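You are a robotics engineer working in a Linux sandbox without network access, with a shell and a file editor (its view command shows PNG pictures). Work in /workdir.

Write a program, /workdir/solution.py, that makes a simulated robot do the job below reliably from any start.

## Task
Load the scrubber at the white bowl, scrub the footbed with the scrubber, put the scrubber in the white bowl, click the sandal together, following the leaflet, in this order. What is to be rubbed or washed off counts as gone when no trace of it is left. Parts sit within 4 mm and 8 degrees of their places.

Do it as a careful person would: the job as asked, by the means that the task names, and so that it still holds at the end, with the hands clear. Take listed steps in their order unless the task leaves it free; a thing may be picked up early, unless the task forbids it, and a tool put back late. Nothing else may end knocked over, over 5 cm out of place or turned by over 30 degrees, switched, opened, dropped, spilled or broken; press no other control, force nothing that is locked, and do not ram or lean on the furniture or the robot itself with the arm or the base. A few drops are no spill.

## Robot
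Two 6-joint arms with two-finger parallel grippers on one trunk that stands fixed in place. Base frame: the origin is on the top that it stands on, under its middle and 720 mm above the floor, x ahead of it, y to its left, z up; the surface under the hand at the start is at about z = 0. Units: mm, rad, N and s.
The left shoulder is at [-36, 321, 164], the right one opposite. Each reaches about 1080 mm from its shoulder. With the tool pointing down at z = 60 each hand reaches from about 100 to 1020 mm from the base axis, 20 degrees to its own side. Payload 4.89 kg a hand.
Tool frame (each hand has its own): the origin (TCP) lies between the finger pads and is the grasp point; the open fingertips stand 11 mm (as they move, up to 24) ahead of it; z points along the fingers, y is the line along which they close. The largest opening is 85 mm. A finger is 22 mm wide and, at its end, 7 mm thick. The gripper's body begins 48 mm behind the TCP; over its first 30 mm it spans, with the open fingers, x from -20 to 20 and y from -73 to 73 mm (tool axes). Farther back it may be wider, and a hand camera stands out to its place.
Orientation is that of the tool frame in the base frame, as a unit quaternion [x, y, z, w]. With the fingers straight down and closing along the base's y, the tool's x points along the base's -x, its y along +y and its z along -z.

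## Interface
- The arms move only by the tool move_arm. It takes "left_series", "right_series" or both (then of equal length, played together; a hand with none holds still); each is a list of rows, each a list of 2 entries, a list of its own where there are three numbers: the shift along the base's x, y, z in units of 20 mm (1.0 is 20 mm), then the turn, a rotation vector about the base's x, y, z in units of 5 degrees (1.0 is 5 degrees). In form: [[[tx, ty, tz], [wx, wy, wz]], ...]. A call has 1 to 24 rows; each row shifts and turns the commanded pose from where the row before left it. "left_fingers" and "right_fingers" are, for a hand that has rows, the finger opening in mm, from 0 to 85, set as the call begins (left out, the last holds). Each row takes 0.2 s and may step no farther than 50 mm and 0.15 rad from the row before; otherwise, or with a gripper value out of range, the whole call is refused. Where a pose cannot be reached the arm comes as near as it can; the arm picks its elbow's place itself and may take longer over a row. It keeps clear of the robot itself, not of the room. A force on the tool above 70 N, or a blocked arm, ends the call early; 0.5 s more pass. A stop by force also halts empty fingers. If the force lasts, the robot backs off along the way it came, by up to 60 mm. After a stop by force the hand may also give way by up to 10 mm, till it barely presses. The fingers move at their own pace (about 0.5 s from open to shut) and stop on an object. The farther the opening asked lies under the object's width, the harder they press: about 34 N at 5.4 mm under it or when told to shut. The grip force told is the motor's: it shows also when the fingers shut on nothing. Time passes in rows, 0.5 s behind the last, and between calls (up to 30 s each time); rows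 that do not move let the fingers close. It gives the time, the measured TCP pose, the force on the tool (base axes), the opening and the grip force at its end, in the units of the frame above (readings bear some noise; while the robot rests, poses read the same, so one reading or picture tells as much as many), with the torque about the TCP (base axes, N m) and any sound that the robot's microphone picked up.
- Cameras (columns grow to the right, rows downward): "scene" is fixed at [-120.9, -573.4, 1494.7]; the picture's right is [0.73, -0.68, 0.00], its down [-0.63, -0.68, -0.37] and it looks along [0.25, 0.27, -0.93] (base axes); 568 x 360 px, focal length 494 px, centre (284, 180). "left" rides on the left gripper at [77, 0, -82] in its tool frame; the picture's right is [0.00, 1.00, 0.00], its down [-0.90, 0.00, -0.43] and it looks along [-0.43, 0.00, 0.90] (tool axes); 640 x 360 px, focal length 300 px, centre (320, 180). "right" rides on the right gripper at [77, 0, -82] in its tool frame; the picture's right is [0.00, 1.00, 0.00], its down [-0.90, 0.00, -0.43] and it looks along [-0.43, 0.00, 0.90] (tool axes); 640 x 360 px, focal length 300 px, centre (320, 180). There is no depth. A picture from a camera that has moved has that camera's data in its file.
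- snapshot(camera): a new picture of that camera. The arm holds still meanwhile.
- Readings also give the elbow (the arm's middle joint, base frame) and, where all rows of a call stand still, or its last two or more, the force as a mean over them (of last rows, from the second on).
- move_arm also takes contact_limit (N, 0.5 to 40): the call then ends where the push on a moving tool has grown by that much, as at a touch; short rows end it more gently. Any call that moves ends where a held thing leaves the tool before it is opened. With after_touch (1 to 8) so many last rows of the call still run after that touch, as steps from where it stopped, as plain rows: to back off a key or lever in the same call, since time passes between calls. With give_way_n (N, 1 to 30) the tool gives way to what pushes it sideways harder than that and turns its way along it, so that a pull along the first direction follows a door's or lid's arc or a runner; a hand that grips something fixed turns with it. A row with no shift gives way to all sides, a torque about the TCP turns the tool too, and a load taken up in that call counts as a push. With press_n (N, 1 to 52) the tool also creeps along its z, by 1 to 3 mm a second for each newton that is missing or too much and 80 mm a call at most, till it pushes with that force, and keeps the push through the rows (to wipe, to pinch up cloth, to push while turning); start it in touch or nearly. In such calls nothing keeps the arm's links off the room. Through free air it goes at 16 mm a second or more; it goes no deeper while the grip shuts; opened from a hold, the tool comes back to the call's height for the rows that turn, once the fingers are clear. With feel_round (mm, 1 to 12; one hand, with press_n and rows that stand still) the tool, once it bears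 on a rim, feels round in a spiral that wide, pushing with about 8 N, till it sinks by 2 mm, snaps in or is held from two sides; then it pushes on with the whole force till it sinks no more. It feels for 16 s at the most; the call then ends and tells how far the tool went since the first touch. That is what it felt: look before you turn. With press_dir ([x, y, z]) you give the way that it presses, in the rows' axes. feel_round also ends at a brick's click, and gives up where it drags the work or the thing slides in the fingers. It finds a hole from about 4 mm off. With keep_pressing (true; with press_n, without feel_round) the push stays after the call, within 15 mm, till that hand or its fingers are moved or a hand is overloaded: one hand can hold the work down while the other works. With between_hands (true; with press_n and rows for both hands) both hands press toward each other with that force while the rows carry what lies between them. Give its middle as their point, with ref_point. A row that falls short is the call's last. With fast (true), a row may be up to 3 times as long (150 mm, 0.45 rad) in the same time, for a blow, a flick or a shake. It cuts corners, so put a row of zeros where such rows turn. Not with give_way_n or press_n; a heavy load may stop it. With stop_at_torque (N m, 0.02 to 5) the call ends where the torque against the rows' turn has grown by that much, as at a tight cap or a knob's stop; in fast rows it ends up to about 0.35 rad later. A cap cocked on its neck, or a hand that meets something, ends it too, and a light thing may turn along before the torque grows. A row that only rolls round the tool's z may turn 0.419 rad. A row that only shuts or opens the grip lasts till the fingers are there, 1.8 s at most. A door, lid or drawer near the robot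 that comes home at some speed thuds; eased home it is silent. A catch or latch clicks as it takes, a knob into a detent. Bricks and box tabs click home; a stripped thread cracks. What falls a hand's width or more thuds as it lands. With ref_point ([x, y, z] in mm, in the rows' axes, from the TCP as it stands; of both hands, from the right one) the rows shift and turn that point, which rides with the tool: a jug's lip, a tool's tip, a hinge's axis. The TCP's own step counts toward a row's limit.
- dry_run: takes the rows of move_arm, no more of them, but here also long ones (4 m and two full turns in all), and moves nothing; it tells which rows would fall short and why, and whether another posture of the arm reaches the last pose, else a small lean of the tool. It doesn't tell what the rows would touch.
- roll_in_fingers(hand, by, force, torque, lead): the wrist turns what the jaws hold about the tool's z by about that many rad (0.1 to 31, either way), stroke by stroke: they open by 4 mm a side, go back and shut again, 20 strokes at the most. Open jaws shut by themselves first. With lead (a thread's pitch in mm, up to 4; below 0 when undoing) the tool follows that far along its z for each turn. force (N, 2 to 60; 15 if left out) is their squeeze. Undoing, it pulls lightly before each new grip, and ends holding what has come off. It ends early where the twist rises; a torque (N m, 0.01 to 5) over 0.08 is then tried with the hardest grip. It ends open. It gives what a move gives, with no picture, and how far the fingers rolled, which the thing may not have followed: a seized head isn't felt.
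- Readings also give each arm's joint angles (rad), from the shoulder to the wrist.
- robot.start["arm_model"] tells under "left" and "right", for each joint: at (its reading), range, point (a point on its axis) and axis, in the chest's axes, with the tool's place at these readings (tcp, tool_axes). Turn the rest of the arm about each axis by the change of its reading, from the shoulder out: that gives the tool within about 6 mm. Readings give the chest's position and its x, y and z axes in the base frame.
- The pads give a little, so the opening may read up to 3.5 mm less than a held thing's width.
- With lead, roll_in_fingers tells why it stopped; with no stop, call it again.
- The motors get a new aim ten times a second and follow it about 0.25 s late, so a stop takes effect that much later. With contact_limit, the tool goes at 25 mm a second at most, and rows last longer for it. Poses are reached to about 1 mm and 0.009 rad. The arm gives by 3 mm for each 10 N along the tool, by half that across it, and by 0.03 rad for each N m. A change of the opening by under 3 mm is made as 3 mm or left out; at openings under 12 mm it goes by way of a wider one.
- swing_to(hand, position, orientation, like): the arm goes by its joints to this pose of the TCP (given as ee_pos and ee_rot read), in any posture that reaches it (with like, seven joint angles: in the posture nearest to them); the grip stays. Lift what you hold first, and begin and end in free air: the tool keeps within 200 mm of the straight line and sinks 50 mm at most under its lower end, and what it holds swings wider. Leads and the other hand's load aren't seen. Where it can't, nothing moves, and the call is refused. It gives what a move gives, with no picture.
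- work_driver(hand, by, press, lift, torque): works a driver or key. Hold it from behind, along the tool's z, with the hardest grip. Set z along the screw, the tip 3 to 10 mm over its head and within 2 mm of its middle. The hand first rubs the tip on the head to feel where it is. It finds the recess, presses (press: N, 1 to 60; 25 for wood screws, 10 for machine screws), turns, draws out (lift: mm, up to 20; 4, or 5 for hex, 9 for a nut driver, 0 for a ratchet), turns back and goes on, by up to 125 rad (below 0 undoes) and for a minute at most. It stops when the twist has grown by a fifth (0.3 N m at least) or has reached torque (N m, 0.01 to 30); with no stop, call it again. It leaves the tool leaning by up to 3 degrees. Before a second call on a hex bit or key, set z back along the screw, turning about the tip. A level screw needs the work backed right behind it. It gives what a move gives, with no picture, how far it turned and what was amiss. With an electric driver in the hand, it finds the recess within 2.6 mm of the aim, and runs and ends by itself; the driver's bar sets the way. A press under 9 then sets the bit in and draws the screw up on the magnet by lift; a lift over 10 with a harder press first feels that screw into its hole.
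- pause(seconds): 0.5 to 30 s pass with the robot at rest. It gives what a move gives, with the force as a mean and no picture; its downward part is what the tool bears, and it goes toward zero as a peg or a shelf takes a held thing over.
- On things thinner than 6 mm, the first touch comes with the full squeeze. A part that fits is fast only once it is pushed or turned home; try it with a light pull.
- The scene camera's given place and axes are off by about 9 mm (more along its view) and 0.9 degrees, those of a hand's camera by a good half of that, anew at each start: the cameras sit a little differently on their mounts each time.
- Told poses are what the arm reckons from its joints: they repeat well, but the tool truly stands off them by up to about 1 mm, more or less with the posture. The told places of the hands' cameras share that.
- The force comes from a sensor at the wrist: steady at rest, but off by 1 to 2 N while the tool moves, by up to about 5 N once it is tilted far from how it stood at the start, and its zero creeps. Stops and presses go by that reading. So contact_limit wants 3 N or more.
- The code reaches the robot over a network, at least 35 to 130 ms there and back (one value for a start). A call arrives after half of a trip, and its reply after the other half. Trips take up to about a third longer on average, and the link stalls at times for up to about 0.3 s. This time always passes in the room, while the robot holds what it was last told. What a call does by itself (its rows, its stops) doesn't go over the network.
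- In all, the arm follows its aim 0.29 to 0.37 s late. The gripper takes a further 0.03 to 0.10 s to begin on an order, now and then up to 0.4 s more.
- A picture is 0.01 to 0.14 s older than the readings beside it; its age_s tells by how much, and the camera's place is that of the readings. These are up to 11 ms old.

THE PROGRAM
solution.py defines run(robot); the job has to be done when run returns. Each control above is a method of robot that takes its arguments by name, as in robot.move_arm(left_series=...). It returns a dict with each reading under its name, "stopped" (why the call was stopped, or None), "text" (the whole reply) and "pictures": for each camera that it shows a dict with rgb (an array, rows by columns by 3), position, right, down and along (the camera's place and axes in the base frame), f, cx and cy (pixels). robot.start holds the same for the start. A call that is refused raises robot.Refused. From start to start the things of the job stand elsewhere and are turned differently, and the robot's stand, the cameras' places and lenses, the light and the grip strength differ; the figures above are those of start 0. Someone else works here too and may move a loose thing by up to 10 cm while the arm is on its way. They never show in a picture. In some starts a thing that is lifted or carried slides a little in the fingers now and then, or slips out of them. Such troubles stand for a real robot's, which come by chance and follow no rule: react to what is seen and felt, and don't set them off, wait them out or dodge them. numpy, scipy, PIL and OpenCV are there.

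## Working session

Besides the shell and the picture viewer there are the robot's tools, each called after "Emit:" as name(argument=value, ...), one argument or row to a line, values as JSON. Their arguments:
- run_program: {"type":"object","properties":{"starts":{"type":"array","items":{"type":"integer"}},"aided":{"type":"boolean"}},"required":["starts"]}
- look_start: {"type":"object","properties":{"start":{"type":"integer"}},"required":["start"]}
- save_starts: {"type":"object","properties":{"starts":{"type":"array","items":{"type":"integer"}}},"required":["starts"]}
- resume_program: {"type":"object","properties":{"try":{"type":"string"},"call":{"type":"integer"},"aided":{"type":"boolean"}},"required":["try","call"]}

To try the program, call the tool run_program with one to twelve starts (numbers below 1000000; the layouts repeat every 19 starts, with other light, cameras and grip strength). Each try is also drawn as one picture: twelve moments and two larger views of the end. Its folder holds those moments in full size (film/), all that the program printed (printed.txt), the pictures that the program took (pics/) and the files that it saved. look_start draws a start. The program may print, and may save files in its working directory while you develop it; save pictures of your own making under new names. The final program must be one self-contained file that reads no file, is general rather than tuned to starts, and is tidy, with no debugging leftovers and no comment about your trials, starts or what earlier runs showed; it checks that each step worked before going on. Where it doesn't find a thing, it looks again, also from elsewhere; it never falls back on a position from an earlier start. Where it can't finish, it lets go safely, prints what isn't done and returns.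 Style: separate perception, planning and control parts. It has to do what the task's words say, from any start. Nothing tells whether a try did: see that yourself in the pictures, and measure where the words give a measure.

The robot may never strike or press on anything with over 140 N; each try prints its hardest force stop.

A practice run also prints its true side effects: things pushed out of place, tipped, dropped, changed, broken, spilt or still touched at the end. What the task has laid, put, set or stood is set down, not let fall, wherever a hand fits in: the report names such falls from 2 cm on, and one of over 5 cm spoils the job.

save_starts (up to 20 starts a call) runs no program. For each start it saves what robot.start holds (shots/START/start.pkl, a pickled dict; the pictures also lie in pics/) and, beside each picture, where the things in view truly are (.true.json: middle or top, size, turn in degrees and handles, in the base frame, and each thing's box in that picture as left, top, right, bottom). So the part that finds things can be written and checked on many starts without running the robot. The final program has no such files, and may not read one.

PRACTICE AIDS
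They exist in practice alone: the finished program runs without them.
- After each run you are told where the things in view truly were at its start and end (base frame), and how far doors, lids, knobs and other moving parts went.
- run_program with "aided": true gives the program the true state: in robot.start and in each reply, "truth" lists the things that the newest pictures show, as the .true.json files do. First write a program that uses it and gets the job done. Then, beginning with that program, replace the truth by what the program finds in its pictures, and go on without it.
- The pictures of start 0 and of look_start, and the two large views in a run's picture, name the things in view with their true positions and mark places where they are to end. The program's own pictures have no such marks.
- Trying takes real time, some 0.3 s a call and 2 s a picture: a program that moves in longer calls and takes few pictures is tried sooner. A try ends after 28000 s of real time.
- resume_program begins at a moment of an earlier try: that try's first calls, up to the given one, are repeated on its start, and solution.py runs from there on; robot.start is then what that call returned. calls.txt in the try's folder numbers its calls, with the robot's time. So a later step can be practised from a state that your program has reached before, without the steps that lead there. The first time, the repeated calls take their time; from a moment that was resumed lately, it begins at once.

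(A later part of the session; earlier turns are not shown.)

```bash
cd /workdir && sed -n 520,1000p solution.py
```

```text
    contrast = np.clip(likeness[:, :-8] - likeness[:, 8:], 0, 1)
    sharp = np.clip(likeness[:, 3:-5] - likeness[:, 5:-3], 0, 1)
    score = (middle >= np.maximum(before, after)) * np.sqrt(middle * contrast * sharp)
    best = (score * np.exp(-0.7 * (steps[4:-4] / reach) ** 2)).argmax(axis=1)
    chosen = np.arange(len(best)), best
    bend = np.minimum(before[chosen] - 2 * middle[chosen] + after[chosen], -1e-6)
    offsets = steps[4:-4][best] + 0.25 * np.clip((before[chosen] - after[chosen]) / bend, -1, 1)
    return offsets, ramp(contrast[chosen], 0.08, 0.3) * ramp(middle[chosen], 0.008, 0.03) * (score[chosen] > 0)


Fit = collections.namedtuple("Fit", "pose support seen squash", defaults=[0.0])
LOOSE, FLAT = (20, 20, 10, 20, 20, 20), (20, 20, 2, 0.02, 0.02, 20)


def refine(shapes, sights, start, leeway=LOOSE, reaches=(6, 4, 3, 2, 2, 2), squash=None):
    """Moves a pose till the shapes' outlines lie on the edges in the (view, clear mask) sights.

    The leeway says how far the pose may be from the start, in shifts and turns along the world's
    axes. Where a squash is given (the share by which jaws narrow the thing along the world's y),
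    it is fitted too. The support of the result is the share of the outline with an edge under it.
    """
    pose, stiffness = start, 1 / np.r_[leeway, 1e-6 if squash is None else 0.05] ** 2
    centre = shapes[0].corners.mean(axis=0)
    start_pivot = start @ shift(centre)
    squash = start_squash = squash or 0.0
    support = seen = 0
    for reach in reaches:
        pivot = pose @ shift(centre)
        rows, misses, weights, tally = [], [], [], collections.defaultdict(list)
        for (view, clear), shape in itertools.product(sights, shapes):
            points, pixels, normals = outline(view, shape, np.diag((1, 1 - squash, 1, 1)) @ pose, clear)
            if shape.weight == 0 or len(points) == 0:
                continue
            offsets, plainness = find_edges(view, shape.look, pixels, normals, reach)
            depth = carry(inverse(view.pose), points)[:, 2:]
            pull = np.c_[normals * view.focal, -(normals * (pixels - view.centre)).sum(axis=1)] / depth
            pull = pull @ view.pose[:3, :3].T
            rows.append(np.c_[pull, np.radians(np.cross(points - pivot[:3, 3], pull)), -pull[:, 1] * points[:, 1]])
            misses.append(offsets)
            weights.append(plainness * shape.weight)
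            tally[shape].append(plainness * ramp(np.abs(offsets), 1.8, 0.8))
        if not rows:
            return Fit(pose, 0.0, 0, squash)
        rows, misses, weights = np.vstack(rows), np.concatenate(misses), np.concatenate(weights)
        drift = np.r_[pivot[:3, 3] - start_pivot[:3, 3], rotation_between(start_pivot, pivot), squash - start_squash]
        step = np.zeros(7)
        for _ in range(4):
            trust = weights / (1 + ((misses - rows @ step) / (0.3 * reach)) ** 2)
            step = np.linalg.solve(rows.T * trust @ rows + np.diag(stiffness),
                                   rows.T * trust @ misses - stiffness * drift)
        pose, squash = nudged(pivot, step[:6]) @ shift(-centre), squash + step[6]
        hits = [np.concatenate(parts) for parts in tally.values()]
        support = np.average([part.mean() for part in hits], weights=[len(part) ** 0.5 for part in hits])
        seen = sum(len(part) for part in hits)
    return Fit(pose, support, seen, squash)


def sweep(shapes, sights, pose, offsets):
    """A coarse score of the pose for each of many level shifts."""
    total, count = np.zeros(len(offsets)), np.full(len(offsets), 15.0)
    for (view, clear), shape in itertools.product(sights, shapes):
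        points, pixels, normals = outline(view, shape, pose, np.ones_like(clear), 7.0)
        if shape.weight == 0 or len(points) == 0:
            continue
        middle = points.mean(axis=0)
        moved = pixels + (view.project(middle + offsets) - view.project(middle))[:, None]
        likeness, visible = view.look(shape.look), pick(clear, moved)
        contrast = pick(likeness, moved - 2.5 * normals) - pick(likeness, moved + 3.0 * normals)
        total += (contrast * visible).sum(axis=1)
        count += visible.sum(axis=1)
    return total / count


def grid(xs, ys, z=0.0):
    return np.stack([*np.meshgrid(xs, ys, indexing="ij"), np.full((len(xs), len(ys)), z)], -1)


def likely_poses(thing, shapes, sights, area, rests, floor):
    """Rough poses at which the shapes, seen from above, stand out in the area ((x from, to), (y from, to))."""
    cell, found = 3.0, []
    half = int(thing.radius / cell) + 7
    cells = grid(*[np.arange(low - half * cell, high + half * cell, cell) for low, high in area])
    for rest in rests:
        shown = [shape for shape in shapes
                 if shape.weight and (shape.front is None or rest[2, :3] @ shape.front > 0.5)]
        if not shown:
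            continue
        shares, sizes = [], [(stencil(shape, rest, half, cell) > 0).sum() ** 0.75 for shape in shown]
        for shape in shown:
            total, seen = np.zeros(cells.shape[:2]), np.zeros(cells.shape[:2])
            level = cells + (floor + carry(rest, shape.corners)[:, 2].mean()) * Z
            for view, clear in sights:
                pixels = view.project(level)
                total += pick(view.look(shape.look), pixels) * pick(clear, pixels)
                seen += pick(clear, pixels)
            shares.append((total / (seen + 0.3)).astype(np.float32))
        upright = rest[2, 2] > 0.99
        whole = 1 if upright and thing.round else 180 if upright and len(thing.alike) > 1 else 360
        yaws = np.arange(0, whole, min(15, 500 // thing.radius))
        scores = np.array([np.average([cv2.filter2D(share, -1, stencil(shape, turn(Z, yaw) @ rest, half, cell))
                                       for shape, share in zip(shown, shares)], axis=0, weights=sizes)
                           for yaw in yaws])
        peaks = scores == maximum_filter(scores, (3, 5, 5), mode=("wrap", "nearest", "nearest"))
        peaks[:, :half] = peaks[:, -half:] = peaks[:, :, :half] = peaks[:, :, -half:] = False
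        places = np.argwhere(peaks & (scores > 0.04))
        for k, i, j in places[np.argsort(-scores[tuple(places.T)])[:int(10 + thing.radius / 2)]]:
            found.append(shift(cells[i, j] + floor * Z) @ turn(Z, yaws[k]) @ rest)
    return found


def stencil(shape, pose, half, cell):
    """A filter that weighs the shape's footprint against the band around it."""
    inside = np.zeros((2 * half + 1,) * 2, np.uint8)
    for piece in shape.pieces:
        corners = carry(pose, piece)[:, 1::-1] / cell + half
        cv2.fillConvexPoly(inside, cv2.convexHull(np.round(corners * 8).astype(np.int32)), 1, shift=3)
    band = cv2.dilate(inside, disc(5)) - inside
    return (inside / inside.sum() - band / band.sum()).astype(np.float32)


def best_sights(sights, thing, pose, count):
    """The sights that show most of the thing."""
    points = carry(pose, thing.skin[::max(1, len(thing.skin) // 60)])
    shares = [pick(clear, view.project(points)).mean() for view, clear in sights]
    return [sights[k] for k in np.argsort(shares)[::-1][:count] if shares[k] > 0.15]


def best_fit(thing, shapes, sights, guesses, leeway=LOOSE):
    """Sorts rough poses by a quick score, refines the better ones and returns the best fit."""
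    steps = np.arange(-7.5, 7.6, 2.5)
    offsets, scored = grid(steps, steps).reshape(-1, 3), []
    for pose in guesses:
        near = best_sights(sights, thing, pose, 6)
        scores = sweep(shapes, near[:4], pose, offsets)
        scored.append((scores.max(), shift(offsets[scores.argmax()]) @ pose, near))
    scored.sort(key=lambda entry: -entry[0])
    fits = [refine(shapes, near, pose, leeway, (8, 6, 4, 4, 3, 2, 2)) for _, pose, near in scored[:5]]
    return max(fits, key=lambda fit: fit.support * fit.seen / (fit.seen + 20), default=Fit(np.eye(4), 0.0, 0))


# --- Calibration of a hand's camera ---------------------------------------------------


def table_grey(views):
    """The colour in which the pictures show what is grey."""
    pixels = np.vstack([view.rgb[:210:4, ::4].reshape(-1, 3) for view in views]).astype(float)
    pixels = pixels[(pixels.min(axis=1) > 50) & (pixels.max(axis=1) < 235)]
    tint = np.ones(3)
    for tolerance in (0.3, 0.15, 0.08):
        balanced = pixels / tint
        grey = pixels[np.ptp(balanced, axis=1) < tolerance * balanced.max(axis=1)]
        tint = np.median(grey / grey.mean(axis=1, keepdims=True), axis=0)
    return tint * np.median(grey.mean(axis=1))


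def common_points(views):
    """Rows of (view, other view, column, row, other column, other row) that show the same spot."""
    sift, features, rows = cv2.SIFT_create(contrastThreshold=0.02), [], []
    for view in views:
        keys, looks = sift.detectAndCompute(cv2.cvtColor(view.rgb, cv2.COLOR_RGB2GRAY), view.clear())
        features.append((np.array([key.pt for key in keys]) - 0.25, looks))
    for i, j in itertools.combinations(range(len(views)), 2):
        if min(len(features[i][0]), len(features[j][0])) > 2:
            rows += [(i, j, *features[i][0][best.queryIdx], *features[j][0][best.trainIdx])
                     for best, second in cv2.BFMatcher().knnMatch(features[i][1], features[j][1], k=2)
                     if best.distance < 0.72 * second.distance]
    rows = np.array(rows).reshape(-1, 6)
    return rows[np.linalg.norm(rows[:, 2:4] - rows[:, 4:], axis=1) > 5]


def sight_lines(views, pairs):
    """Origins and directions of the two sight lines of each pair."""
    poses, lines = np.array([view.pose for view in views]), []
    for which, pixels in ((pairs[:, 0], pairs[:, 2:4]), (pairs[:, 1], pairs[:, 4:])):
        flat = np.c_[(pixels - views[0].centre) / views[0].focal, np.ones(len(pairs))]
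        own = poses[which.astype(int)]
        lines += [own[:, :3, 3], unit(np.einsum("nij,nj->ni", own[:, :3, :3], flat))]
    return lines


def skew(views, pairs):
    """By how many pixels the sight lines of each pair miss each other."""
    start, ray, other_start, other_ray = sight_lines(views, pairs)
    base = other_start - start
    scale = np.hypot(*[np.linalg.norm(np.cross(line, base), axis=1) for line in (ray, other_ray)])
    return views[0].focal * (np.cross(ray, other_ray) * base).sum(axis=1) / (scale + 1e-6)


def calibrate(camera, views):
    """Fits the camera's seat on its mount to views with open fingers; returns the spots that it saw.

    Spots seen from several places give its turn; the hand's own fingers then give its place.
    """
    camera.grey = table_grey(views)
    pairs = common_points(views)
    pairs = pairs[np.abs(skew(views, pairs)) < 20]
    pads = finger_pads(FULL_OPENING)
    fingers = []

    def misses(step):
        camera.correction = nudged(np.eye(4), step)
        on_fingers = [((view.project(points) - edges) * normals).sum(axis=1) * trust
                      for view, points, edges, normals, trust in fingers]
        return np.concatenate([skew(views, pairs), *on_fingers, step * (0.02, 0.02, 0.02, 0.1, 0.1, 0.1)])

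    step = np.zeros(6)
    for reach in (0, 0, 6, 3, 2):
        fingers = []
        for view in views if reach else ():
            own = view.from_tool()
            points, pixels, normals = outline(own, pads, np.eye(4), np.ones(view.rgb.shape[:2], np.uint8))
            free = (points[:, 2] > 6) | ((points[:, 0] < 0) & (points[:, 2] > -22))
            points, pixels, normals = points[free], pixels[free], normals[free]
            offsets, plainness = find_edges(own, pads.look, pixels, normals, reach)
            fingers.append((own, points, pixels + offsets[:, None] * normals, normals, 0.5 * plainness))
        step = least_squares(misses, step, loss="cauchy", f_scale=0.5 if step.any() else 2.0).x
    misses(step)
    for view in views:
        view.cache.clear()
    return meeting_points(views, pairs[np.abs(skew(views, pairs)) < 0.5])


def meeting_points(views, pairs):
    start, ray, other_start, other_ray = sight_lines(views, pairs)
    across = np.cross(ray, other_ray)
    spread = (across ** 2).sum(axis=1)
    distance = (np.cross(other_start - start, other_ray) * across).sum(axis=1) / (spread + 1e-9)
    return (start + distance[:, None] * ray)[(spread > 0.01) & (distance > 80)]


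# --- What stands in the way -----------------------------------------------------------


def standing_clutter(spots):
    """Points on what stands up from the table: clusters of spots, and a leaning sheet among them."""
    spots = spots[(spots[:, 2] > 35) & (spots[:, 2] < 300)]
    if len(spots) < 3:
        return np.zeros((0, 3))
    chance, sheet = np.random.default_rng(0), np.zeros((0, 3))
    for a, b, c in spots[chance.integers(len(spots), size=(600, 3))]:
        normal = unit(np.cross(b - a, c - a))
        on_it = spots[np.abs((spots - a) @ normal) < 2.5]
        if 0.2 < abs(normal[2]) < 0.75 and len(on_it) > len(sheet):
            sheet = on_it
    crowded = spots[np.array([len(near) for near in KDTree(spots).query_ball_point(spots, 8.0)]) >= 4]
    if len(sheet) < 20:
        return crowded
    middle = sheet.mean(axis=0)
    normal = np.linalg.svd(sheet - middle, full_matrices=False)[2][2]
    across = unit(np.cross(Z, normal))
    upward = np.cross(normal, across)
    low, high = np.percentile((sheet - middle) @ across, (2, 98))
    face = grid(np.arange(low - 110, high + 110, 8.0), np.arange(-300, 300, 8.0)).reshape(-1, 3)
    face = middle + face[:, :1] * across + face[:, 1:2] * upward
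    return np.vstack([crowded, face[(face[:, 2] > 0) & (face[:, 2] < 250)]])


# --- The things and their places ------------------------------------------------------

WORK_AREA = ((150, 520), (-680, 400))
RESTING = (4, 4, 0.7, 1, 1, 3)
LEVEL = (4, 4, 0.7, 0.02, 0.02, 3)
UNMOVED = (0.03,) * 6
IN_HAND, SLID = (1.5, 1, 3, 1, 1, 1), (0.01, 0.01, 3, 0.01, 0.01, 0.01)


def area_around(spot):
    return [(at - 160, at + 160) for at in spot[:2]]


def upright(thing, pose):
    """Of the poses that look alike, the one with the top most nearly up."""
    return max((pose @ spin for spin in thing.alike), key=lambda alike: round(alike[2, 2], 2))


def tilt_of(pose):
    return angle_between(pose[:3, 2], Z)


class Scene:
    """Where the things are believed to be, kept up to date from pictures."""

    def __init__(self):
        self.poses, self.fallen, self.mounted, self.clutter = {}, {}, [], np.zeros((0, 3))

    def shapes(self, thing):
        covered = [SEATS[part][1] for part in self.mounted]
        shapes = [thing.body] + [mark for mark in thing.marks if mark not in covered]
        if thing is SOLE and FOOTBED in self.mounted:
            shapes.append(SEATED_FOOTBED)
        if thing is SOLE and WIDE_STRAP in self.mounted and STUD not in covered:
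            shapes.append(SEATED_STUD)
        return shapes

    def sights(self, thing, views, others=()):
        """The views with masks that leave out what covers the thing, and the other things named."""
        if thing is FOOTBED:
            others = [part for part in self.mounted if part in STRAPS]
        elif thing is WIDE_STRAP and BUCKLE in self.mounted:
            others = [BUCKLE]
        hiding = [(other, self.poses[other]) for other in others if other in self.poses and other is not thing]
        return [(view, view.clear(hiding)) for view in views]

    def place(self, thing, pose):
        if thing is SOLE:
            for part in self.mounted:
                self.poses[part] = pose @ inverse(self.poses[SOLE]) @ self.poses[part]
        self.poses[thing] = upright(thing, pose)
        self.fallen.pop(thing, None)

    def lose(self, thing, pose):
        """Notes that a thing has fallen from the pose."""
        self.fallen[thing] = pose
        self.poses.pop(thing, None)

    def find(self, thing, views, area=WORK_AREA):
        """Searches the area for the thing, first standing as usual and then in its other rests."""
        shapes, is_large = self.shapes(thing), thing in (SOLE, BOWL, CUP)
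        others = (SOLE, *STRAPS) if thing in STRAPS else ()
        sights, unmasked = self.sights(thing, views, others), self.sights(thing, views)
        floor = TABLE_TOP if is_large or thing is SCRUBBER else 2 * BOARD_TOP if thing is FOOTBED else BOARD_TOP - 2
        fits = []
        for rest in thing.rests:
            guesses = likely_poses(thing, shapes, sights, area, [rest], floor)
            if thing in self.fallen and not fits:
                guesses += [at_height(self.fallen[thing], z) for z in (0, 8, 16, 22, 33)]
            fits.append(best_fit(thing, shapes, unmasked, guesses, FLAT if is_large else LOOSE))
            if is_clear(fits[-1], 0.7):
                break
        best = max(fits, key=lambda fit: fit.support * (fit.seen > 30))
        if is_clear(best, 0.52):
            self.place(thing, best.pose)
        return is_clear(best, 0.52)

    def follow(self, thing, views, leeway=RESTING, support=0.5):
        """Corrects the thing's pose from new views; fails if it is no longer about there."""
        shapes, sights = self.shapes(thing), self.sights(thing, views)
        fit = refine(shapes, sights, self.poses[thing], leeway)
        level = pose_of(swing(fit.pose[:3, 2], Z) @ fit.pose, fit.pose[:3, 3])
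        if leeway is RESTING and np.linalg.norm(carry(fit.pose - level, thing.body.corners), axis=1).max() < 2.3:
            fit = refine(shapes, sights, level, LEVEL, (3, 2, 2))
        if is_clear(fit, support):
            self.place(thing, fit.pose)
        return is_clear(fit, support)

    def loose_parts_near(self, thing, distance):
        """The other parts, not yet mounted, within the distance of the thing's skin, the nearest first."""
        skin = KDTree(carry(self.poses[thing], thing.skin))
        aways = {part: skin.query(carry(self.poses[part], part.skin))[0].min() for part in SEATS
                 if part in self.poses and part not in self.mounted and part is not thing}
        return sorted((part for part in aways if aways[part] < distance), key=aways.get)

    def review(self, things, views):
        """Finds those of the things anew that the views do not show in their places."""
        for thing in things:
            if not self.follow(thing, views):
                self.find(thing, views, area_around(self.poses[thing][:3, 3]))

    def obstacles(self, *without):
        return np.vstack([self.clutter] + [carry(pose, thing.skin) for thing, pose in self.poses.items()
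                                           if thing not in without])


def misfit(thing, pose, goal):
    """How far a thing is from a goal, and by how much it is turned, as far as that matters."""
    away = np.linalg.norm(carry(pose, thing.middle) - carry(goal, thing.middle))
    if thing.round:
        return away, min(angle_between((pose @ alike)[:3, 2], goal[:3, 2]) for alike in thing.alike)
    return away, min(gap(pose @ alike, goal)[1] for alike in thing.alike)


def shows_in_bowl(view, bowl):
    """Whether the scrubber's handle shows within the bowl, seen from above."""
    room = view.cover([prism(circle(BOWL_RADIUS - 5), BOWL_FLOOR, 90)], bowl) * view.clear()
    return (view.look(SCRUBBER.body.look) * room).sum() > 0.02 * max(room.sum(), 2000)


def is_clear(fit, support):
    return fit.support >= support and fit.seen >= 25


def fit_in_hand(thing, view, guess, squash):
    """The pose of a held thing in the tool frame.

    Of the straps and the footbed too little shows to better the grasp's own precision, so only
    their sliding downward is followed unless they plainly sit otherwise.
    """
    tool = turn(Y, np.degrees(np.arctan2(guess[0, 2], -guess[2, 2])))
    own, start, shapes = view.from_tool(tool), tool @ guess, [thing.body] + thing.marks
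    sights, trusted = [(own, own.clear())], thing in (FOOTBED, *STRAPS)
    fit = max((refine(shapes, sights, shift(0, 0, drop) @ start, SLID if trusted else IN_HAND, squash=narrowing)
               for drop in (0, 4) for narrowing in {0.0, squash}), key=lambda fit: fit.support)
    if fit.support < (0.35 if trusted else 0.6):
        grasp = tool @ shift(0, 0, 15)
        for x, z, swivel in itertools.product((-8, 0, 8), (0, 7), (-12, 0, 12)):
            moved = shift(x, 0, z) @ grasp @ turn(Y, swivel) @ inverse(grasp) @ start
            other = refine(shapes, sights, moved, IN_HAND, (8, 6, 4, 3, 2, 2), squash)
            better = other.support > max(fit.support + 0.1, 0.8 if trusted else 0.5)
            if better and other.seen > 0.6 * fit.seen and other.squash > -0.05:
                fit = other
    return fit._replace(pose=inverse(tool) @ fit.pose)


# --- Dirt -----------------------------------------------------------------------------

DIRT_CONTRAST = 0.065


def dirt_spots(views, pose):
    """The square millimetres of the footbed that are darker than their surroundings in every view of them."""
    cells = grid(np.arange(-120.0, 121), np.arange(-45.0, 46), FOOTBED_TOP)
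    face = np.zeros(cells.shape[:2], np.uint8)
    cv2.fillPoly(face, [np.round(np.array(FOOTBED_KNOTS)[:, ::-1] + (45, 120)).astype(np.int32)], 1)
    face = cv2.erode(face, disc(4))
    dirty, seen = np.ones_like(face), np.zeros_like(face)
    for view in views:
        pixels = view.project(carry(pose, cells))
        shown = face * pick(view.clear(), pixels)
        light = sample(view.colour.mean(axis=2), pixels) * shown
        plain = cv2.morphologyEx(light, cv2.MORPH_CLOSE, np.ones((5, 1)))
        plain = shown * blurred(plain * shown) / (blurred(shown * 1.0) + 1e-6)
        around = cv2.erode(np.where(cv2.dilate(shown, disc(5)), cv2.dilate(plain, disc(9)), np.inf), disc(9))
        dirty &= (plain < (1 - DIRT_CONTRAST) * around) | (shown == 0)
        seen |= shown
    return cells[(dirty & seen) == 1], seen.sum() / face.sum()


# ======================================================================================
# Planning
# ======================================================================================

WRIST_BACK, WRIST_LINK, WRIST_ASIDE, ARM_LENGTH, WRIST_RADIUS = 242.0, 100.0, 127.0, 813.0, 62.0
ROW_SHIFT, ROW_TURN = 42.0, 8.0
BOX_MARGINS = np.array([0, 0, 0.5, 0.5, 2, 2, 4, 4, 4, 4, 6, 5, 5])
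NO_WAY = np.inf


class Reach:
    """The geometry of one arm: which tool poses suit it, and smooth ways between them."""

    def __init__(self, base, sign):
        self.base, self.sign = np.asarray(base, float), sign

    def wrist(self, position, direction):
        """The wrist's centre, the normal of the arm's plane and the axis of the last but one joint."""
        centre = position - WRIST_BACK * direction
        out = centre - self.base
        aside = np.degrees(np.arcsin(min(1.0, WRIST_ASIDE / np.hypot(out[0], out[1]))))
        normal = turn(Z, bearing(out) + self.sign * aside)[:3, 1]
        return centre, normal, unit(np.cross(direction, normal))

    def joints(self, pose):
        centre, normal, axis = self.wrist(pose[:3, 3], pose[:3, 2])
        bend = centre - WRIST_LINK * axis
        return np.array([centre, bend, bend + self.sign * WRIST_ASIDE * normal])

    def roll(self, pose):
        """The angle of the last joint: zero with the camera toward the arm's base."""
        axis = self.wrist(pose[:3, 3], pose[:3, 2])[2]
        return np.degrees(np.arctan2(pose[:3, 1] @ axis, -pose[:3, 0] @ axis))

    def pose(self, position, direction, roll):
        axis = self.wrist(position, direction)[2]
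        return pose_of(np.c_[-axis, np.cross(axis, direction), direction], position) @ turn(Z, roll)

    def strain(self, pose):
        """A cost for the arm's posture at this pose."""
        centre, normal, _ = self.wrist(pose[:3, 3], pose[:3, 2])
        roll, out = abs(self.roll(pose)), np.linalg.norm((pose[:3, 3] - self.base)[:2])
        if (roll > 168 or abs(normal @ pose[:3, 2]) > 0.93 or np.linalg.norm((centre - self.base)[:2]) < 150
                or np.linalg.norm(self.joints(pose)[2] - self.base) > ARM_LENGTH - 7):
            return NO_WAY
        return roll / 200 + max(0, roll - 140) / 15 + tilt_of(pose @ DOWN) / 30 + max(0, 265 - out) / 30

    def within(self, pose):
        """The pose, drawn toward the arm's base if the arm is too short for it."""
        for _ in range(5):
            out = self.joints(pose)[2] - self.base
            pose = shift(-max(0.0, np.linalg.norm(out) - ARM_LENGTH) * unit(out * (1, 1, 0))) @ pose
        return pose
```

```bash
cd /workdir && sed -n 1000,1460p solution.py
```

```text
    def between(self, start, end):
        """Poses that swing round the arm's base from one pose to the other, without the first."""
        def spread(pose):
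            out = pose[:3, 3] - self.base
            lean = rotation_between(np.eye(4), swing(-Z, pose[:3, 2]))
            return np.r_[np.hypot(out[0], out[1]), bearing(out), out[2], self.roll(pose), lean]

        def poses(count):
            return [self.pose(self.base + turn(Z, around)[:3, :3] @ (out, 0, up),
                              -nudged(np.eye(4), np.r_[0, 0, 0, lean])[:3, 2], roll)
                    for out, around, up, roll, *lean in np.linspace(spread(start), spread(end), count + 1)]

        rough = poses(12)
        far, turned = 12 * np.max([gap(a, b) for a, b in zip(rough, rough[1:])], axis=0)
        return poses(int(max(far / ROW_SHIFT, turned / ROW_TURN)) + 1)[1:]


def straight(start, end, step=ROW_SHIFT):
    far, turned = gap(start, end)
    count = int(max(far / step, turned / ROW_TURN)) + 1
    whole = np.r_[end[:3, 3] - start[:3, 3], rotation_between(start, end)]
    return [nudged(start, whole * k / count) for k in range(1, count + 1)]


def lowest(pose, opening, load=None):
    """The height of the lowest point of the hand and of the points of its load."""
    boxes = hand_boxes(opening)
    heights = np.minimum(boxes[:, 0] * pose[2, :3], boxes[:, 1] * pose[2, :3]).sum(axis=1) + pose[2, 3]
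    return min((heights - BOX_MARGINS).min(), NO_WAY if load is None else carry(pose, load)[:, 2].min())


def hand_clearance(pose, opening, obstacles):
    """How far the hand stays from the table and the points, up to 25 mm."""
    local = carry(inverse(pose), obstacles)
    near = local[(np.abs(local[:, :2]) < (130, 110)).all(axis=1) & (local[:, 2] < 50)][:, None]
    boxes = hand_boxes(opening)
    distances = np.maximum(boxes[:, 0] - near, near - boxes[:, 1]).max(axis=2) - BOX_MARGINS
    return min(distances.min(initial=25), lowest(pose, opening))


def clearance(reach, pose, opening, obstacles):
    """The same for the hand and the wrist together."""
    joints = reach.joints(pose)
    high = obstacles[obstacles[:, 2] > joints[:, 2].min() - WRIST_RADIUS - 25]
    to_wrist = np.linalg.norm(high[:, None] - joints, axis=2) - WRIST_RADIUS
    over_table = joints[:, 2].min() - WRIST_RADIUS - 20
    return min(hand_clearance(pose, opening, obstacles), to_wrist.min(initial=25), over_table)


def route(reach, start, end, opening, obstacles, load=None, least_height=0.0):
    """The lowest clear way up, across and down from one pose to another."""
    if max(gap(start, end)) < 3:
        return [end]
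    tall = obstacles[obstacles[:, 2] > 45]
    tree = KDTree(tall)

    def is_free(pose):
        return (lowest(pose, opening, load) > 62 and clearance(reach, pose, opening, tall) > 10
                and (load is None or tree.query(carry(pose, load), distance_upper_bound=15)[0].min() > 14))

    for height in np.arange(max(least_height, min(start[2, 3], end[2, 3])), 520, 15.0).tolist() + [520.0]:
        first, last = (at_height(pose, max(height, pose[2, 3])) for pose in (start, end))
        across = reach.between(first, last)
        if all(is_free(pose) for pose in [first] + across):
            break
    way = straight(start, first) + across + straight(last, end)
    return [pose for before, pose in zip([start] + way, way) if max(gap(before, pose)) > 0.01] or [end]


def viewpoint(target, distance, yaw, slant):
    """The tool pose whose camera looks at the target, slanted from straight down toward the fingers."""
    hand = hand_pose((0, 0, 0), yaw, 25.45 - slant)
    camera = hand @ MOUNT
    return pose_of(hand, np.asarray(target) - distance * camera[:3, 2] - camera[:3, 3])


def stood_back(tool, back, height):
    """The tool pose raised and moved toward its camera's side, for a view of what it is to work on."""
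    return shift(back * unit(tool[:3, 0] * (1, 1, 0)) + height * Z) @ tool


def viewpoints(reach, target, distance, obstacles, aside=0.0):
    """Clear poses that look at the target from different sides, or past a load in the hand."""
    facing = bearing(target - reach.base)
    angles = (0, 20), (75, 20), (-75, 20), (0, 0), (125, 15), (-125, 15), (50, 40), (-50, 40), (40, -10), (-40, -10)
    for farther, (turned, slant) in itertools.product((0, 60), angles):
        pose = viewpoint(target, distance + farther, facing + turned, slant) @ shift(0, np.copysign(aside, turned), 0)
        if reach.strain(pose) < NO_WAY and clearance(reach, pose, FULL_OPENING, obstacles) > 12:
            yield pose


# --- Grips ----------------------------------------------------------------------------

Transfer = collections.namedtuple("Transfer", "cost grip pose approach goal")
APPROACH = 70.0
SPARE_TABLE = ((210, 300), (-230, 130))


@dataclasses.dataclass(eq=False)
class Grip:
    """A way to hold a thing."""

    tool: np.ndarray  # the tool's pose in the thing's frame
    width: float  # of the thing between the jaws
    opening: float  # of the jaws as they come
    release: float  # their opening to let go
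    cost: float
    squash: float  # the share by which they narrow the thing
    plunge: float = 0.0  # how much deeper they go if nothing is in the way


def grips(frame, width, leans, cost=0.0, squash=0.0, play=9.0):
    """Grips whose fingertips meet at the frame's origin and close along its y.

    The jaws come with much or little room to spare, and open by the play to let go.
    """
    found = []
    for lean, yaw, spare in itertools.product(leans, (0, 180), (16, 8)):
        tips = frame @ hand_pose((0, 0, 9 * abs(np.sin(np.radians(lean)))), yaw, lean)
        found.append(Grip(tips @ shift(0, 0, -fingertip(width)), width, width + spare, width + play,
                          cost + abs(lean) / 20 + (spare < 10), squash))
    return found


def leg_grips(strap, y, z, slope, depths):
    """Slanting grips on a strap's leg, which can turn it from its back to its side and from there to its feet."""
    found = []
    for spin, side, depth, lean in itertools.product(strap.alike, (1, -1), depths, (56.5, 48, 135)):
        frame = spin @ shift(side * (strap.width / 2 - depth), y, z) @ turn(X, slope) @ turn(Y, side * lean)
        found += grips(frame, 9.5, (0,), (depth != depths[0]) + (lean < 50), 0.3, 18.0)
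    return found


def brim_grips(pad):
    """Grips from all sides on just the top of a pad that is hemmed in."""
    found = []
    for yaw in range(0, 180, 15):
        width = np.ptp(pad.body.corners @ turn(Z, yaw)[:3, 1])
        found += grips(shift(0, 0, PAD_HEIGHT - 3.4) @ turn(Z, yaw), width, (0,), 4 + width / 20)[1::2]
    return [dataclasses.replace(grip, plunge=4.0) for grip in found]


def handle_grips(z, width, depth, leans):
    """Grips on the scrubber at a height, leaning from its axis, with the fingertips that deep past it."""
    return [grip for lean in leans
            for grip in grips(shift(0, 0, z) @ turn(Y, lean) @ shift(0, 0, -depth), width, (0,), abs(lean) / 30)]


def across_x(z):
    return shift(0, 0, z) @ turn(Z, 90)


SLIGHT, STEEP = (0, 10, -10, 20, -20), (0, 20, -20, 45, -45)

# Grips that can bring a thing to its goal, and further ones that can only lay it ready for those.
FINAL_GRIPS = {
    GREEN_PAD: grips(across_x(2.5), 34, SLIGHT),
    ORANGE_PAD: grips(across_x(2.5), 38, SLIGHT),
    BLUE_PAD: grips(across_x(2.5), 38, SLIGHT),
    FOOTBED: grips(shift(-34, 0, 2.8), 52, (0, 15, -15, 25, -25, 35, -35), squash=0.13),
    NARROW_STRAP: grips(across_x(28), 28, (0,), 0.0, 0.14) + grips(across_x(28), 28, (12, -12), 1.0, 0.14),
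    WIDE_STRAP: grips(across_x(41), 42, (0,), 0.0, 0.12) + grips(across_x(41), 42, (12, -12), 1.0, 0.12),
    BUCKLE: grips(across_x(2.2), 32, SLIGHT) + grips(shift(0, 0, 2.2), 30, SLIGHT, 0.3),
    SCRUBBER: [dataclasses.replace(grip, cost=cost) for grip, cost in
               zip(handle_grips(68, 24.6, 20, (-30, -40, 30, 40))[::4], (1.5, 2, 2.5, 3))],
}
HELPING_GRIPS = {
    GREEN_PAD: grips(across_x(2.5), 34, STEEP) + grips(shift(0, 0, 2.5), 54, STEEP) + brim_grips(GREEN_PAD),
    ORANGE_PAD: grips(across_x(2.5), 38, STEEP) + grips(shift(0, 0, 2.5), 30, STEEP) + brim_grips(ORANGE_PAD),
    BLUE_PAD: grips(across_x(2.5), 38, STEEP) + brim_grips(BLUE_PAD)[:2],
    FOOTBED: FINAL_GRIPS[FOOTBED],
    NARROW_STRAP: FINAL_GRIPS[NARROW_STRAP] + leg_grips(NARROW_STRAP, 49.3, 13, 7, (10,)),
    WIDE_STRAP: FINAL_GRIPS[WIDE_STRAP] + leg_grips(WIDE_STRAP, 42.2, 15, 2, (14, 10)),
    BUCKLE: [grip for face in (np.eye(4), shift(0, 0, 10) @ FLIP) for grip in
             grips(face @ across_x(2.2), 32, STEEP) + grips(face @ shift(0, 0, 2.2), 30, STEEP)],
    SCRUBBER: handle_grips(68, 24.6, 8, (0, 30)) + handle_grips(68, 24.6, 3, (-55, -65))
    + handle_grips(40, 17, 3, (-92,)) + handle_grips(40, 17, 0, (-92,)),
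}


def variants(thing, pose):
    """The poses that the thing has just as well."""
    spins = [turn(Z, yaw) for yaw in range(0, 360, 15)] if thing.round else [np.eye(4)]
    return [pose @ alike @ spin for alike in thing.alike for spin in spins
            if not (thing.round and alike[0, 0] < 0)]


def crowding(reach, tool, approach, openings, obstacles):
    """A cost for how tight it is at the tool pose and on the way to it."""
    room = min(clearance(reach, tool, opening, obstacles) for opening in openings)
    for back in (8, 20, 40, APPROACH):
        if room > 0.3:
            room = min(room, clearance(reach, shift(back * approach) @ tool, openings[0], obstacles))
    return NO_WAY if room <= 0.3 else max(0.0, 2.2 - room)


def transfers(reach, thing, pose, options, goals, here, there):
    """Ways to take the thing and bring it to one of the (cost, pose) goals, the cheapest first.

    The points here and there are what is in the way at the two ends.
    """
    skin, found = carry(pose, thing.skin), []
    here = here[np.linalg.norm(here - pose[:3, 3], axis=1) < 420]
    for grip in options:
        openings, picks = (grip.opening, grip.width), []
        for variant in variants(thing, pose):
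            tool = variant @ grip.tool
            if tool[2, 2] < -0.6:
                picks.append((reach.strain(tool), variant, tool))
        taken = []
        for strain, variant, tool in sorted(picks, key=lambda entry: entry[0]):
            approach = unit(-tool[:3, 2] + (variant[:3, 2] if variant[2, 2] > 0.8 else Z))
            if strain < NO_WAY and len(taken) < 5 and clearance(reach, tool, openings[0], skin) > 0.3:
                cost = strain + crowding(reach, tool, approach, openings, here)
                taken += [(cost, variant, approach)] * int(cost < NO_WAY)
        if not taken:
            continue
        puts = sorted(((cost + reach.strain(goal @ grip.tool), k) for k, (cost, goal) in enumerate(goals)))
        given = []
        for cost, k in puts[:60]:
            if cost < NO_WAY and len(given) < 3:
                tool = goals[k][1] @ grip.tool
                cost += max(crowding(reach, tool, way, (grip.release, grip.width), there)
                            for way in (Z, -tool[:3, 2]))
                given += [(cost, goals[k][1])] * int(cost < NO_WAY)
        found += [Transfer(grip.cost + take + give, grip, variant, approach, goal)
                  for take, variant, approach in taken for give, goal in given]
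    return sorted(found, key=lambda transfer: transfer.cost)


def free_places(thing, board, obstacles, rests):
    """Goals on the board or the table from which the thing can be taken again, with a cost for little room."""
    outline_points, grip, goals = thing.skin[::len(thing.skin) // 150 + 1], FINAL_GRIPS[thing][0], []
    on_board = carry(board, grid(np.arange(-120, 121, 24), np.arange(-84, 101, 24), BOARD_TOP).reshape(-1, 3))
    on_table = grid(*[np.arange(low, high + 1, 30) for low, high in SPARE_TABLE]).reshape(-1, 3)
    for spots, extra in ((on_board, 0.0), (on_table, 0.5)):
        standing = obstacles[obstacles[:, 2] > spots[0, 2] + 3]
        tree, few = KDTree(standing[:, :2]), standing[::3]
        for spot, yaw, rest in itertools.product(spots, range(0, 360, 30), rests):
            goal = shift(spot) @ turn(Z, yaw) @ rest
            points = carry(goal, outline_points)
            if spot[2] > 0 and (np.abs(carry(inverse(board), points)[:, :2]) > BOARD_HALF - 5).any():
                continue
            room = tree.query(points[:, :2], distance_upper_bound=40)[0].min()
            if room > 12 and (rest[2, 2] < 0.5 or hand_clearance(goal @ grip.tool, grip.opening, few) > 2):
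                goals.append((extra + max(0.0, 35 - room) / 8, goal))
    return goals


# --- Scrubbing ------------------------------------------------------------------------

SCRUB_END, SCRUB_SIDE, SCRUB_ADVANCE = 99.0, 14.0, 4.5


def strokes(start, end):
    """Points on the footbed for crosswise strokes that advance from one x to another."""
    count = int(abs(end - start) / SCRUB_ADVANCE) + 1
    xs = np.r_[[start] * 4, np.linspace(start, end, 2 * count + 1), [end] * 4]
    return [(x, SCRUB_SIDE * (0, 1, 0, -1)[k % 4], FOOTBED_TOP) for k, x in enumerate(xs)]


# ======================================================================================
# Control
# ======================================================================================

SQUEEZE, LEAST_HOLD = 7.5, 1.8
GIVE_PER_NEWTON = 0.3


class Setback(Exception):
    """A step did not work; it can be tried again."""


class OutOfReach(Setback):
    """The arm fell short of a pose."""


class Dropped(Setback):
    """A thing has left the fingers at a pose."""

    def __init__(self, thing, pose):
        super().__init__(f"the {thing.name} slipped out of the fingers")
        self.thing, self.pose = thing, pose


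class Unfinished(Exception):
    """A step keeps failing."""


def rows_through(start, poses):
    return [[((b[:3, 3] - a[:3, 3]) / 20).tolist(), (rotation_between(a, b) / 5).tolist()]
            for a, b in zip([start] + poses, poses)]


def blend(a, b, share):
    return nudged(a, share * np.r_[b[:3, 3] - a[:3, 3], rotation_between(a, b)])


class Arm:
    """One arm with its hand and camera."""

    def __init__(self, robot, side):
        self.robot, self.side = robot, side
        base = np.add(robot.start["chest position"], robot.start["arm_model"][side]["point"][0])
        self.reach = Reach(base, 1 if side == "left" else -1)
        self.load = self.grip = self.in_hand = None
        self.snapped = False
        self.offset = np.zeros(6)
        self.take_readings(robot.start)
        self.pose = self.reading
        self.camera = Camera(self.reading, robot.start["pictures"][side])

    def take_readings(self, reply):
        rotation = Rotation.from_quat(reply[self.side + "_ee_rot"])
        self.reading = pose_of(rotation.as_matrix(), reply[self.side + "_ee_pos"])
        self.opening, self.squeeze = reply[self.side + "_grip_width"], reply[self.side + "_gripper_force"]
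        self.force = np.array(reply[self.side + "_contact_force"])

    def call(self, poses, fingers=None, **options):
        """Plays up to 24 rows; returns why the call was stopped, if it was."""
        options[self.side + "_series"] = rows_through(self.pose, poses)
        if fingers is not None:
            options[self.side + "_fingers"] = float(np.clip(fingers, 0, FULL_OPENING))
        try:
            reply = self.robot.move_arm(**options)
        except self.robot.Refused as refusal:
            raise Setback(f"a move was refused: {refusal}") from refusal
        self.take_readings(reply)
        self.snapped |= "snap" in reply["text"] or "click" in reply["text"]
        measured = nudged(self.reading, self.offset)
        arrived = not reply["stopped"] and "press_n" not in options and max(gap(measured, poses[-1])) < 1.5
        self.pose = blend(poses[-1], measured, 0.3) if arrived else measured
        if self.load and self.squeeze < LEAST_HOLD:
            lost, self.load = self.load, None
            raise Dropped(lost, self.pose @ self.in_hand)
        return reply["stopped"]

    def move(self, poses, fingers=None, resumes=8, **options):
        """Follows the poses; returns whether a touch ended the move.

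        A stop for a lost load is a false alarm while the fingers still press, and the move then goes on.
        """
        poses = [self.reach.within(pose) for pose in poses]
        poses = [step for a, b in zip([self.pose] + poses, poses) for step in straight(a, b, ROW_SHIFT + 4)]
        for first in range(0, len(poses), 24):
            part = poses[first:first + 24]
            stopped = self.call(part, fingers if first == 0 else None, **options)
            alarm = stopped and "left the tool" in stopped
            if alarm and resumes:
                nearest = np.argmin([max(gap(self.pose, pose)) for pose in part])
                return self.move(poses[first + nearest:], None, resumes - 1, **options)
            if stopped and not alarm and "contact_limit" in options:
                return True
            if stopped:
                raise Setback(f"the {self.side} arm was stopped: {stopped}")
            if "press_n" not in options and max(gap(self.pose, part[-1])) > 6:
                raise OutOfReach(f"the {self.side} arm fell short")
        return False

    def line(self, end, step=ROW_SHIFT):
        self.move(straight(self.pose, end, step))

    def feel(self, end, limit=4.0):
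        """Goes slowly toward the pose; returns whether it touched something on the way."""
        return self.move(straight(self.pose, end, 5.0), contact_limit=limit)

    def press(self, force, rows=6):
        """Pushes down with the force and eases off again; returns the pose under the push."""
        idle = self.force[2]
        self.move([self.pose] * rows, press_n=force, press_dir=[0, 0, -1])
        reached = self.pose
        for _ in range(3):
            if self.force[2] - idle > 2:
                self.call(straight(self.pose, raised(self.pose, GIVE_PER_NEWTON * (self.force[2] - idle)), 3.0))
                self.pose = nudged(self.reading, self.offset)
        return reached

    def set_fingers(self, opening):
        """Moves the fingers and waits till they are there or press on something."""
        self.move([self.pose] * 4, opening)
        for _ in range(2):
            if self.opening < opening - 1.5 or (self.opening > opening + 1.5 and self.squeeze < LEAST_HOLD):
                self.move([self.pose] * 3)

    def hold(self, thing, grip, pose):
        """Notes that the fingers have closed on a thing that was at the pose; they centre it."""
        in_hand = inverse(self.pose) @ pose
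        self.in_hand = shift(0, inverse(grip.tool)[1, 3] - in_hand[1, 3], 0) @ in_hand
        self.load, self.grip = thing, grip

    def let_go(self):
        self.load = None
        self.set_fingers(self.grip.release)

    def swivel(self):
        """By how much the load has turned in the fingers."""
        return angle_between(self.in_hand[:3, 2], inverse(self.grip.tool)[:3, 2])

    def look(self):
        """Takes a picture; its place is also the best reading of the tool's pose."""
        self.move([self.pose])
        view = View(self.camera, self.robot.snapshot(camera=self.side)["pictures"][self.side], self.opening)
        self.offset = np.r_[view.tool[:3, 3] - self.reading[:3, 3], rotation_between(self.reading, view.tool)]
        self.pose = pose_of(view.tool, blend(self.pose, view.tool, 0.6)[:3, 3])
        view.held = self.load and (self.load, self.in_hand)
        return view

    def can_reach(self, pose):
        """Asks the robot whether the hand can come down to the pose, and a little farther."""
        above = at_height(pose, max(pose[2, 3], 200))
        start = at_height(self.pose, max(self.pose[2, 3], 200))
        way = self.reach.between(start, above)
        way = [start] + way[:-1][::len(way) // 18 + 1] + [above, blend(above, pose, 0.6)]
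        way = [self.reach.within(step) for step in way] + [pose, self.reach.within(raised(pose, -10))]
        try:
            reply = self.robot.dry_run(**{self.side + "_series": rows_through(self.pose, way)})
        except self.robot.Refused:
            return False
        return "would fall short" not in reply["text"]


PARKED = {"left": hand_pose((330, 280, 420)), "right": hand_pose((120, -220, 700))}

# The first look round: for each picture the spot on the table, the distance, the yaw and the slant.
SURVEY = {
    "right": [((380, -390), 340, 0, 0), ((380, -370), 300, -90, 20), ((390, -350), 300, 0, 30),
              ((400, -330), 300, 45, 40), ((370, -340), 300, 100, 15), ((280, -90), 330, 90, 25),
              ((270, -70), 330, 0, 5)],
    "left": [((290, 200), 380, 0, 5), ((300, 170), 330, -60, 30), ((280, -80), 350, 0, 5),
             ((380, -200), 300, -150, 15), ((340, -300), 300, -90, 35), ((340, -300), 320, 0, 15),
             ((340, -280), 300, 80, 10)],
}

# For each part: how deep it engages, the push that takes it home, whether it clicks there, and the
# offsets along and across the sole at which it is tried.
Fitting = collections.namedtuple("Fitting", "depth push clicks probes")
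ROUND_ABOUT = [(0, 0), (0, 0), (0, 0), (0, 1.2), (0, -1.2), (1.2, 0), (-1.2, 0)]
FITTINGS = {**dict.fromkeys(PADS, Fitting(10, 8, False, ROUND_ABOUT)),
            FOOTBED: Fitting(8, 4, False, [(0, 0), (0, 0), (1.5, 0), (-1.5, 0)]),
            **dict.fromkeys(STRAPS, Fitting(8, 26, True, ROUND_ABOUT)), BUCKLE: Fitting(6, 26, True, ROUND_ABOUT)}
LEAST_PASSES, MOST_PASSES = 2, 5


class Job:
    """The steps of the job, each checked and tried again where it fails."""

    def __init__(self, robot):
        self.arms = {side: Arm(robot, side) for side in ("left", "right")}
        self.arm = self.arms["left"]
        self.scene = Scene()
        self.scrubber_home, self.passes, self.failed_grips, self.doubts = None, 0, [], []
        self.probes = {part: itertools.cycle(fitting.probes) for part, fitting in FITTINGS.items()}

    def steps(self):
        mounts = [(f"put the {part.name} in", functools.partial(self.mount, part))
                  for part in (*PADS, FOOTBED, *STRAPS, BUCKLE)]
        return [("look round", self.survey), ("load the scrubber and scrub the footbed", self.clean),
                ("put the scrubber in the white bowl", self.put_scrubber_away), *mounts,
                ("look the sandal over", self.inspect)]
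```

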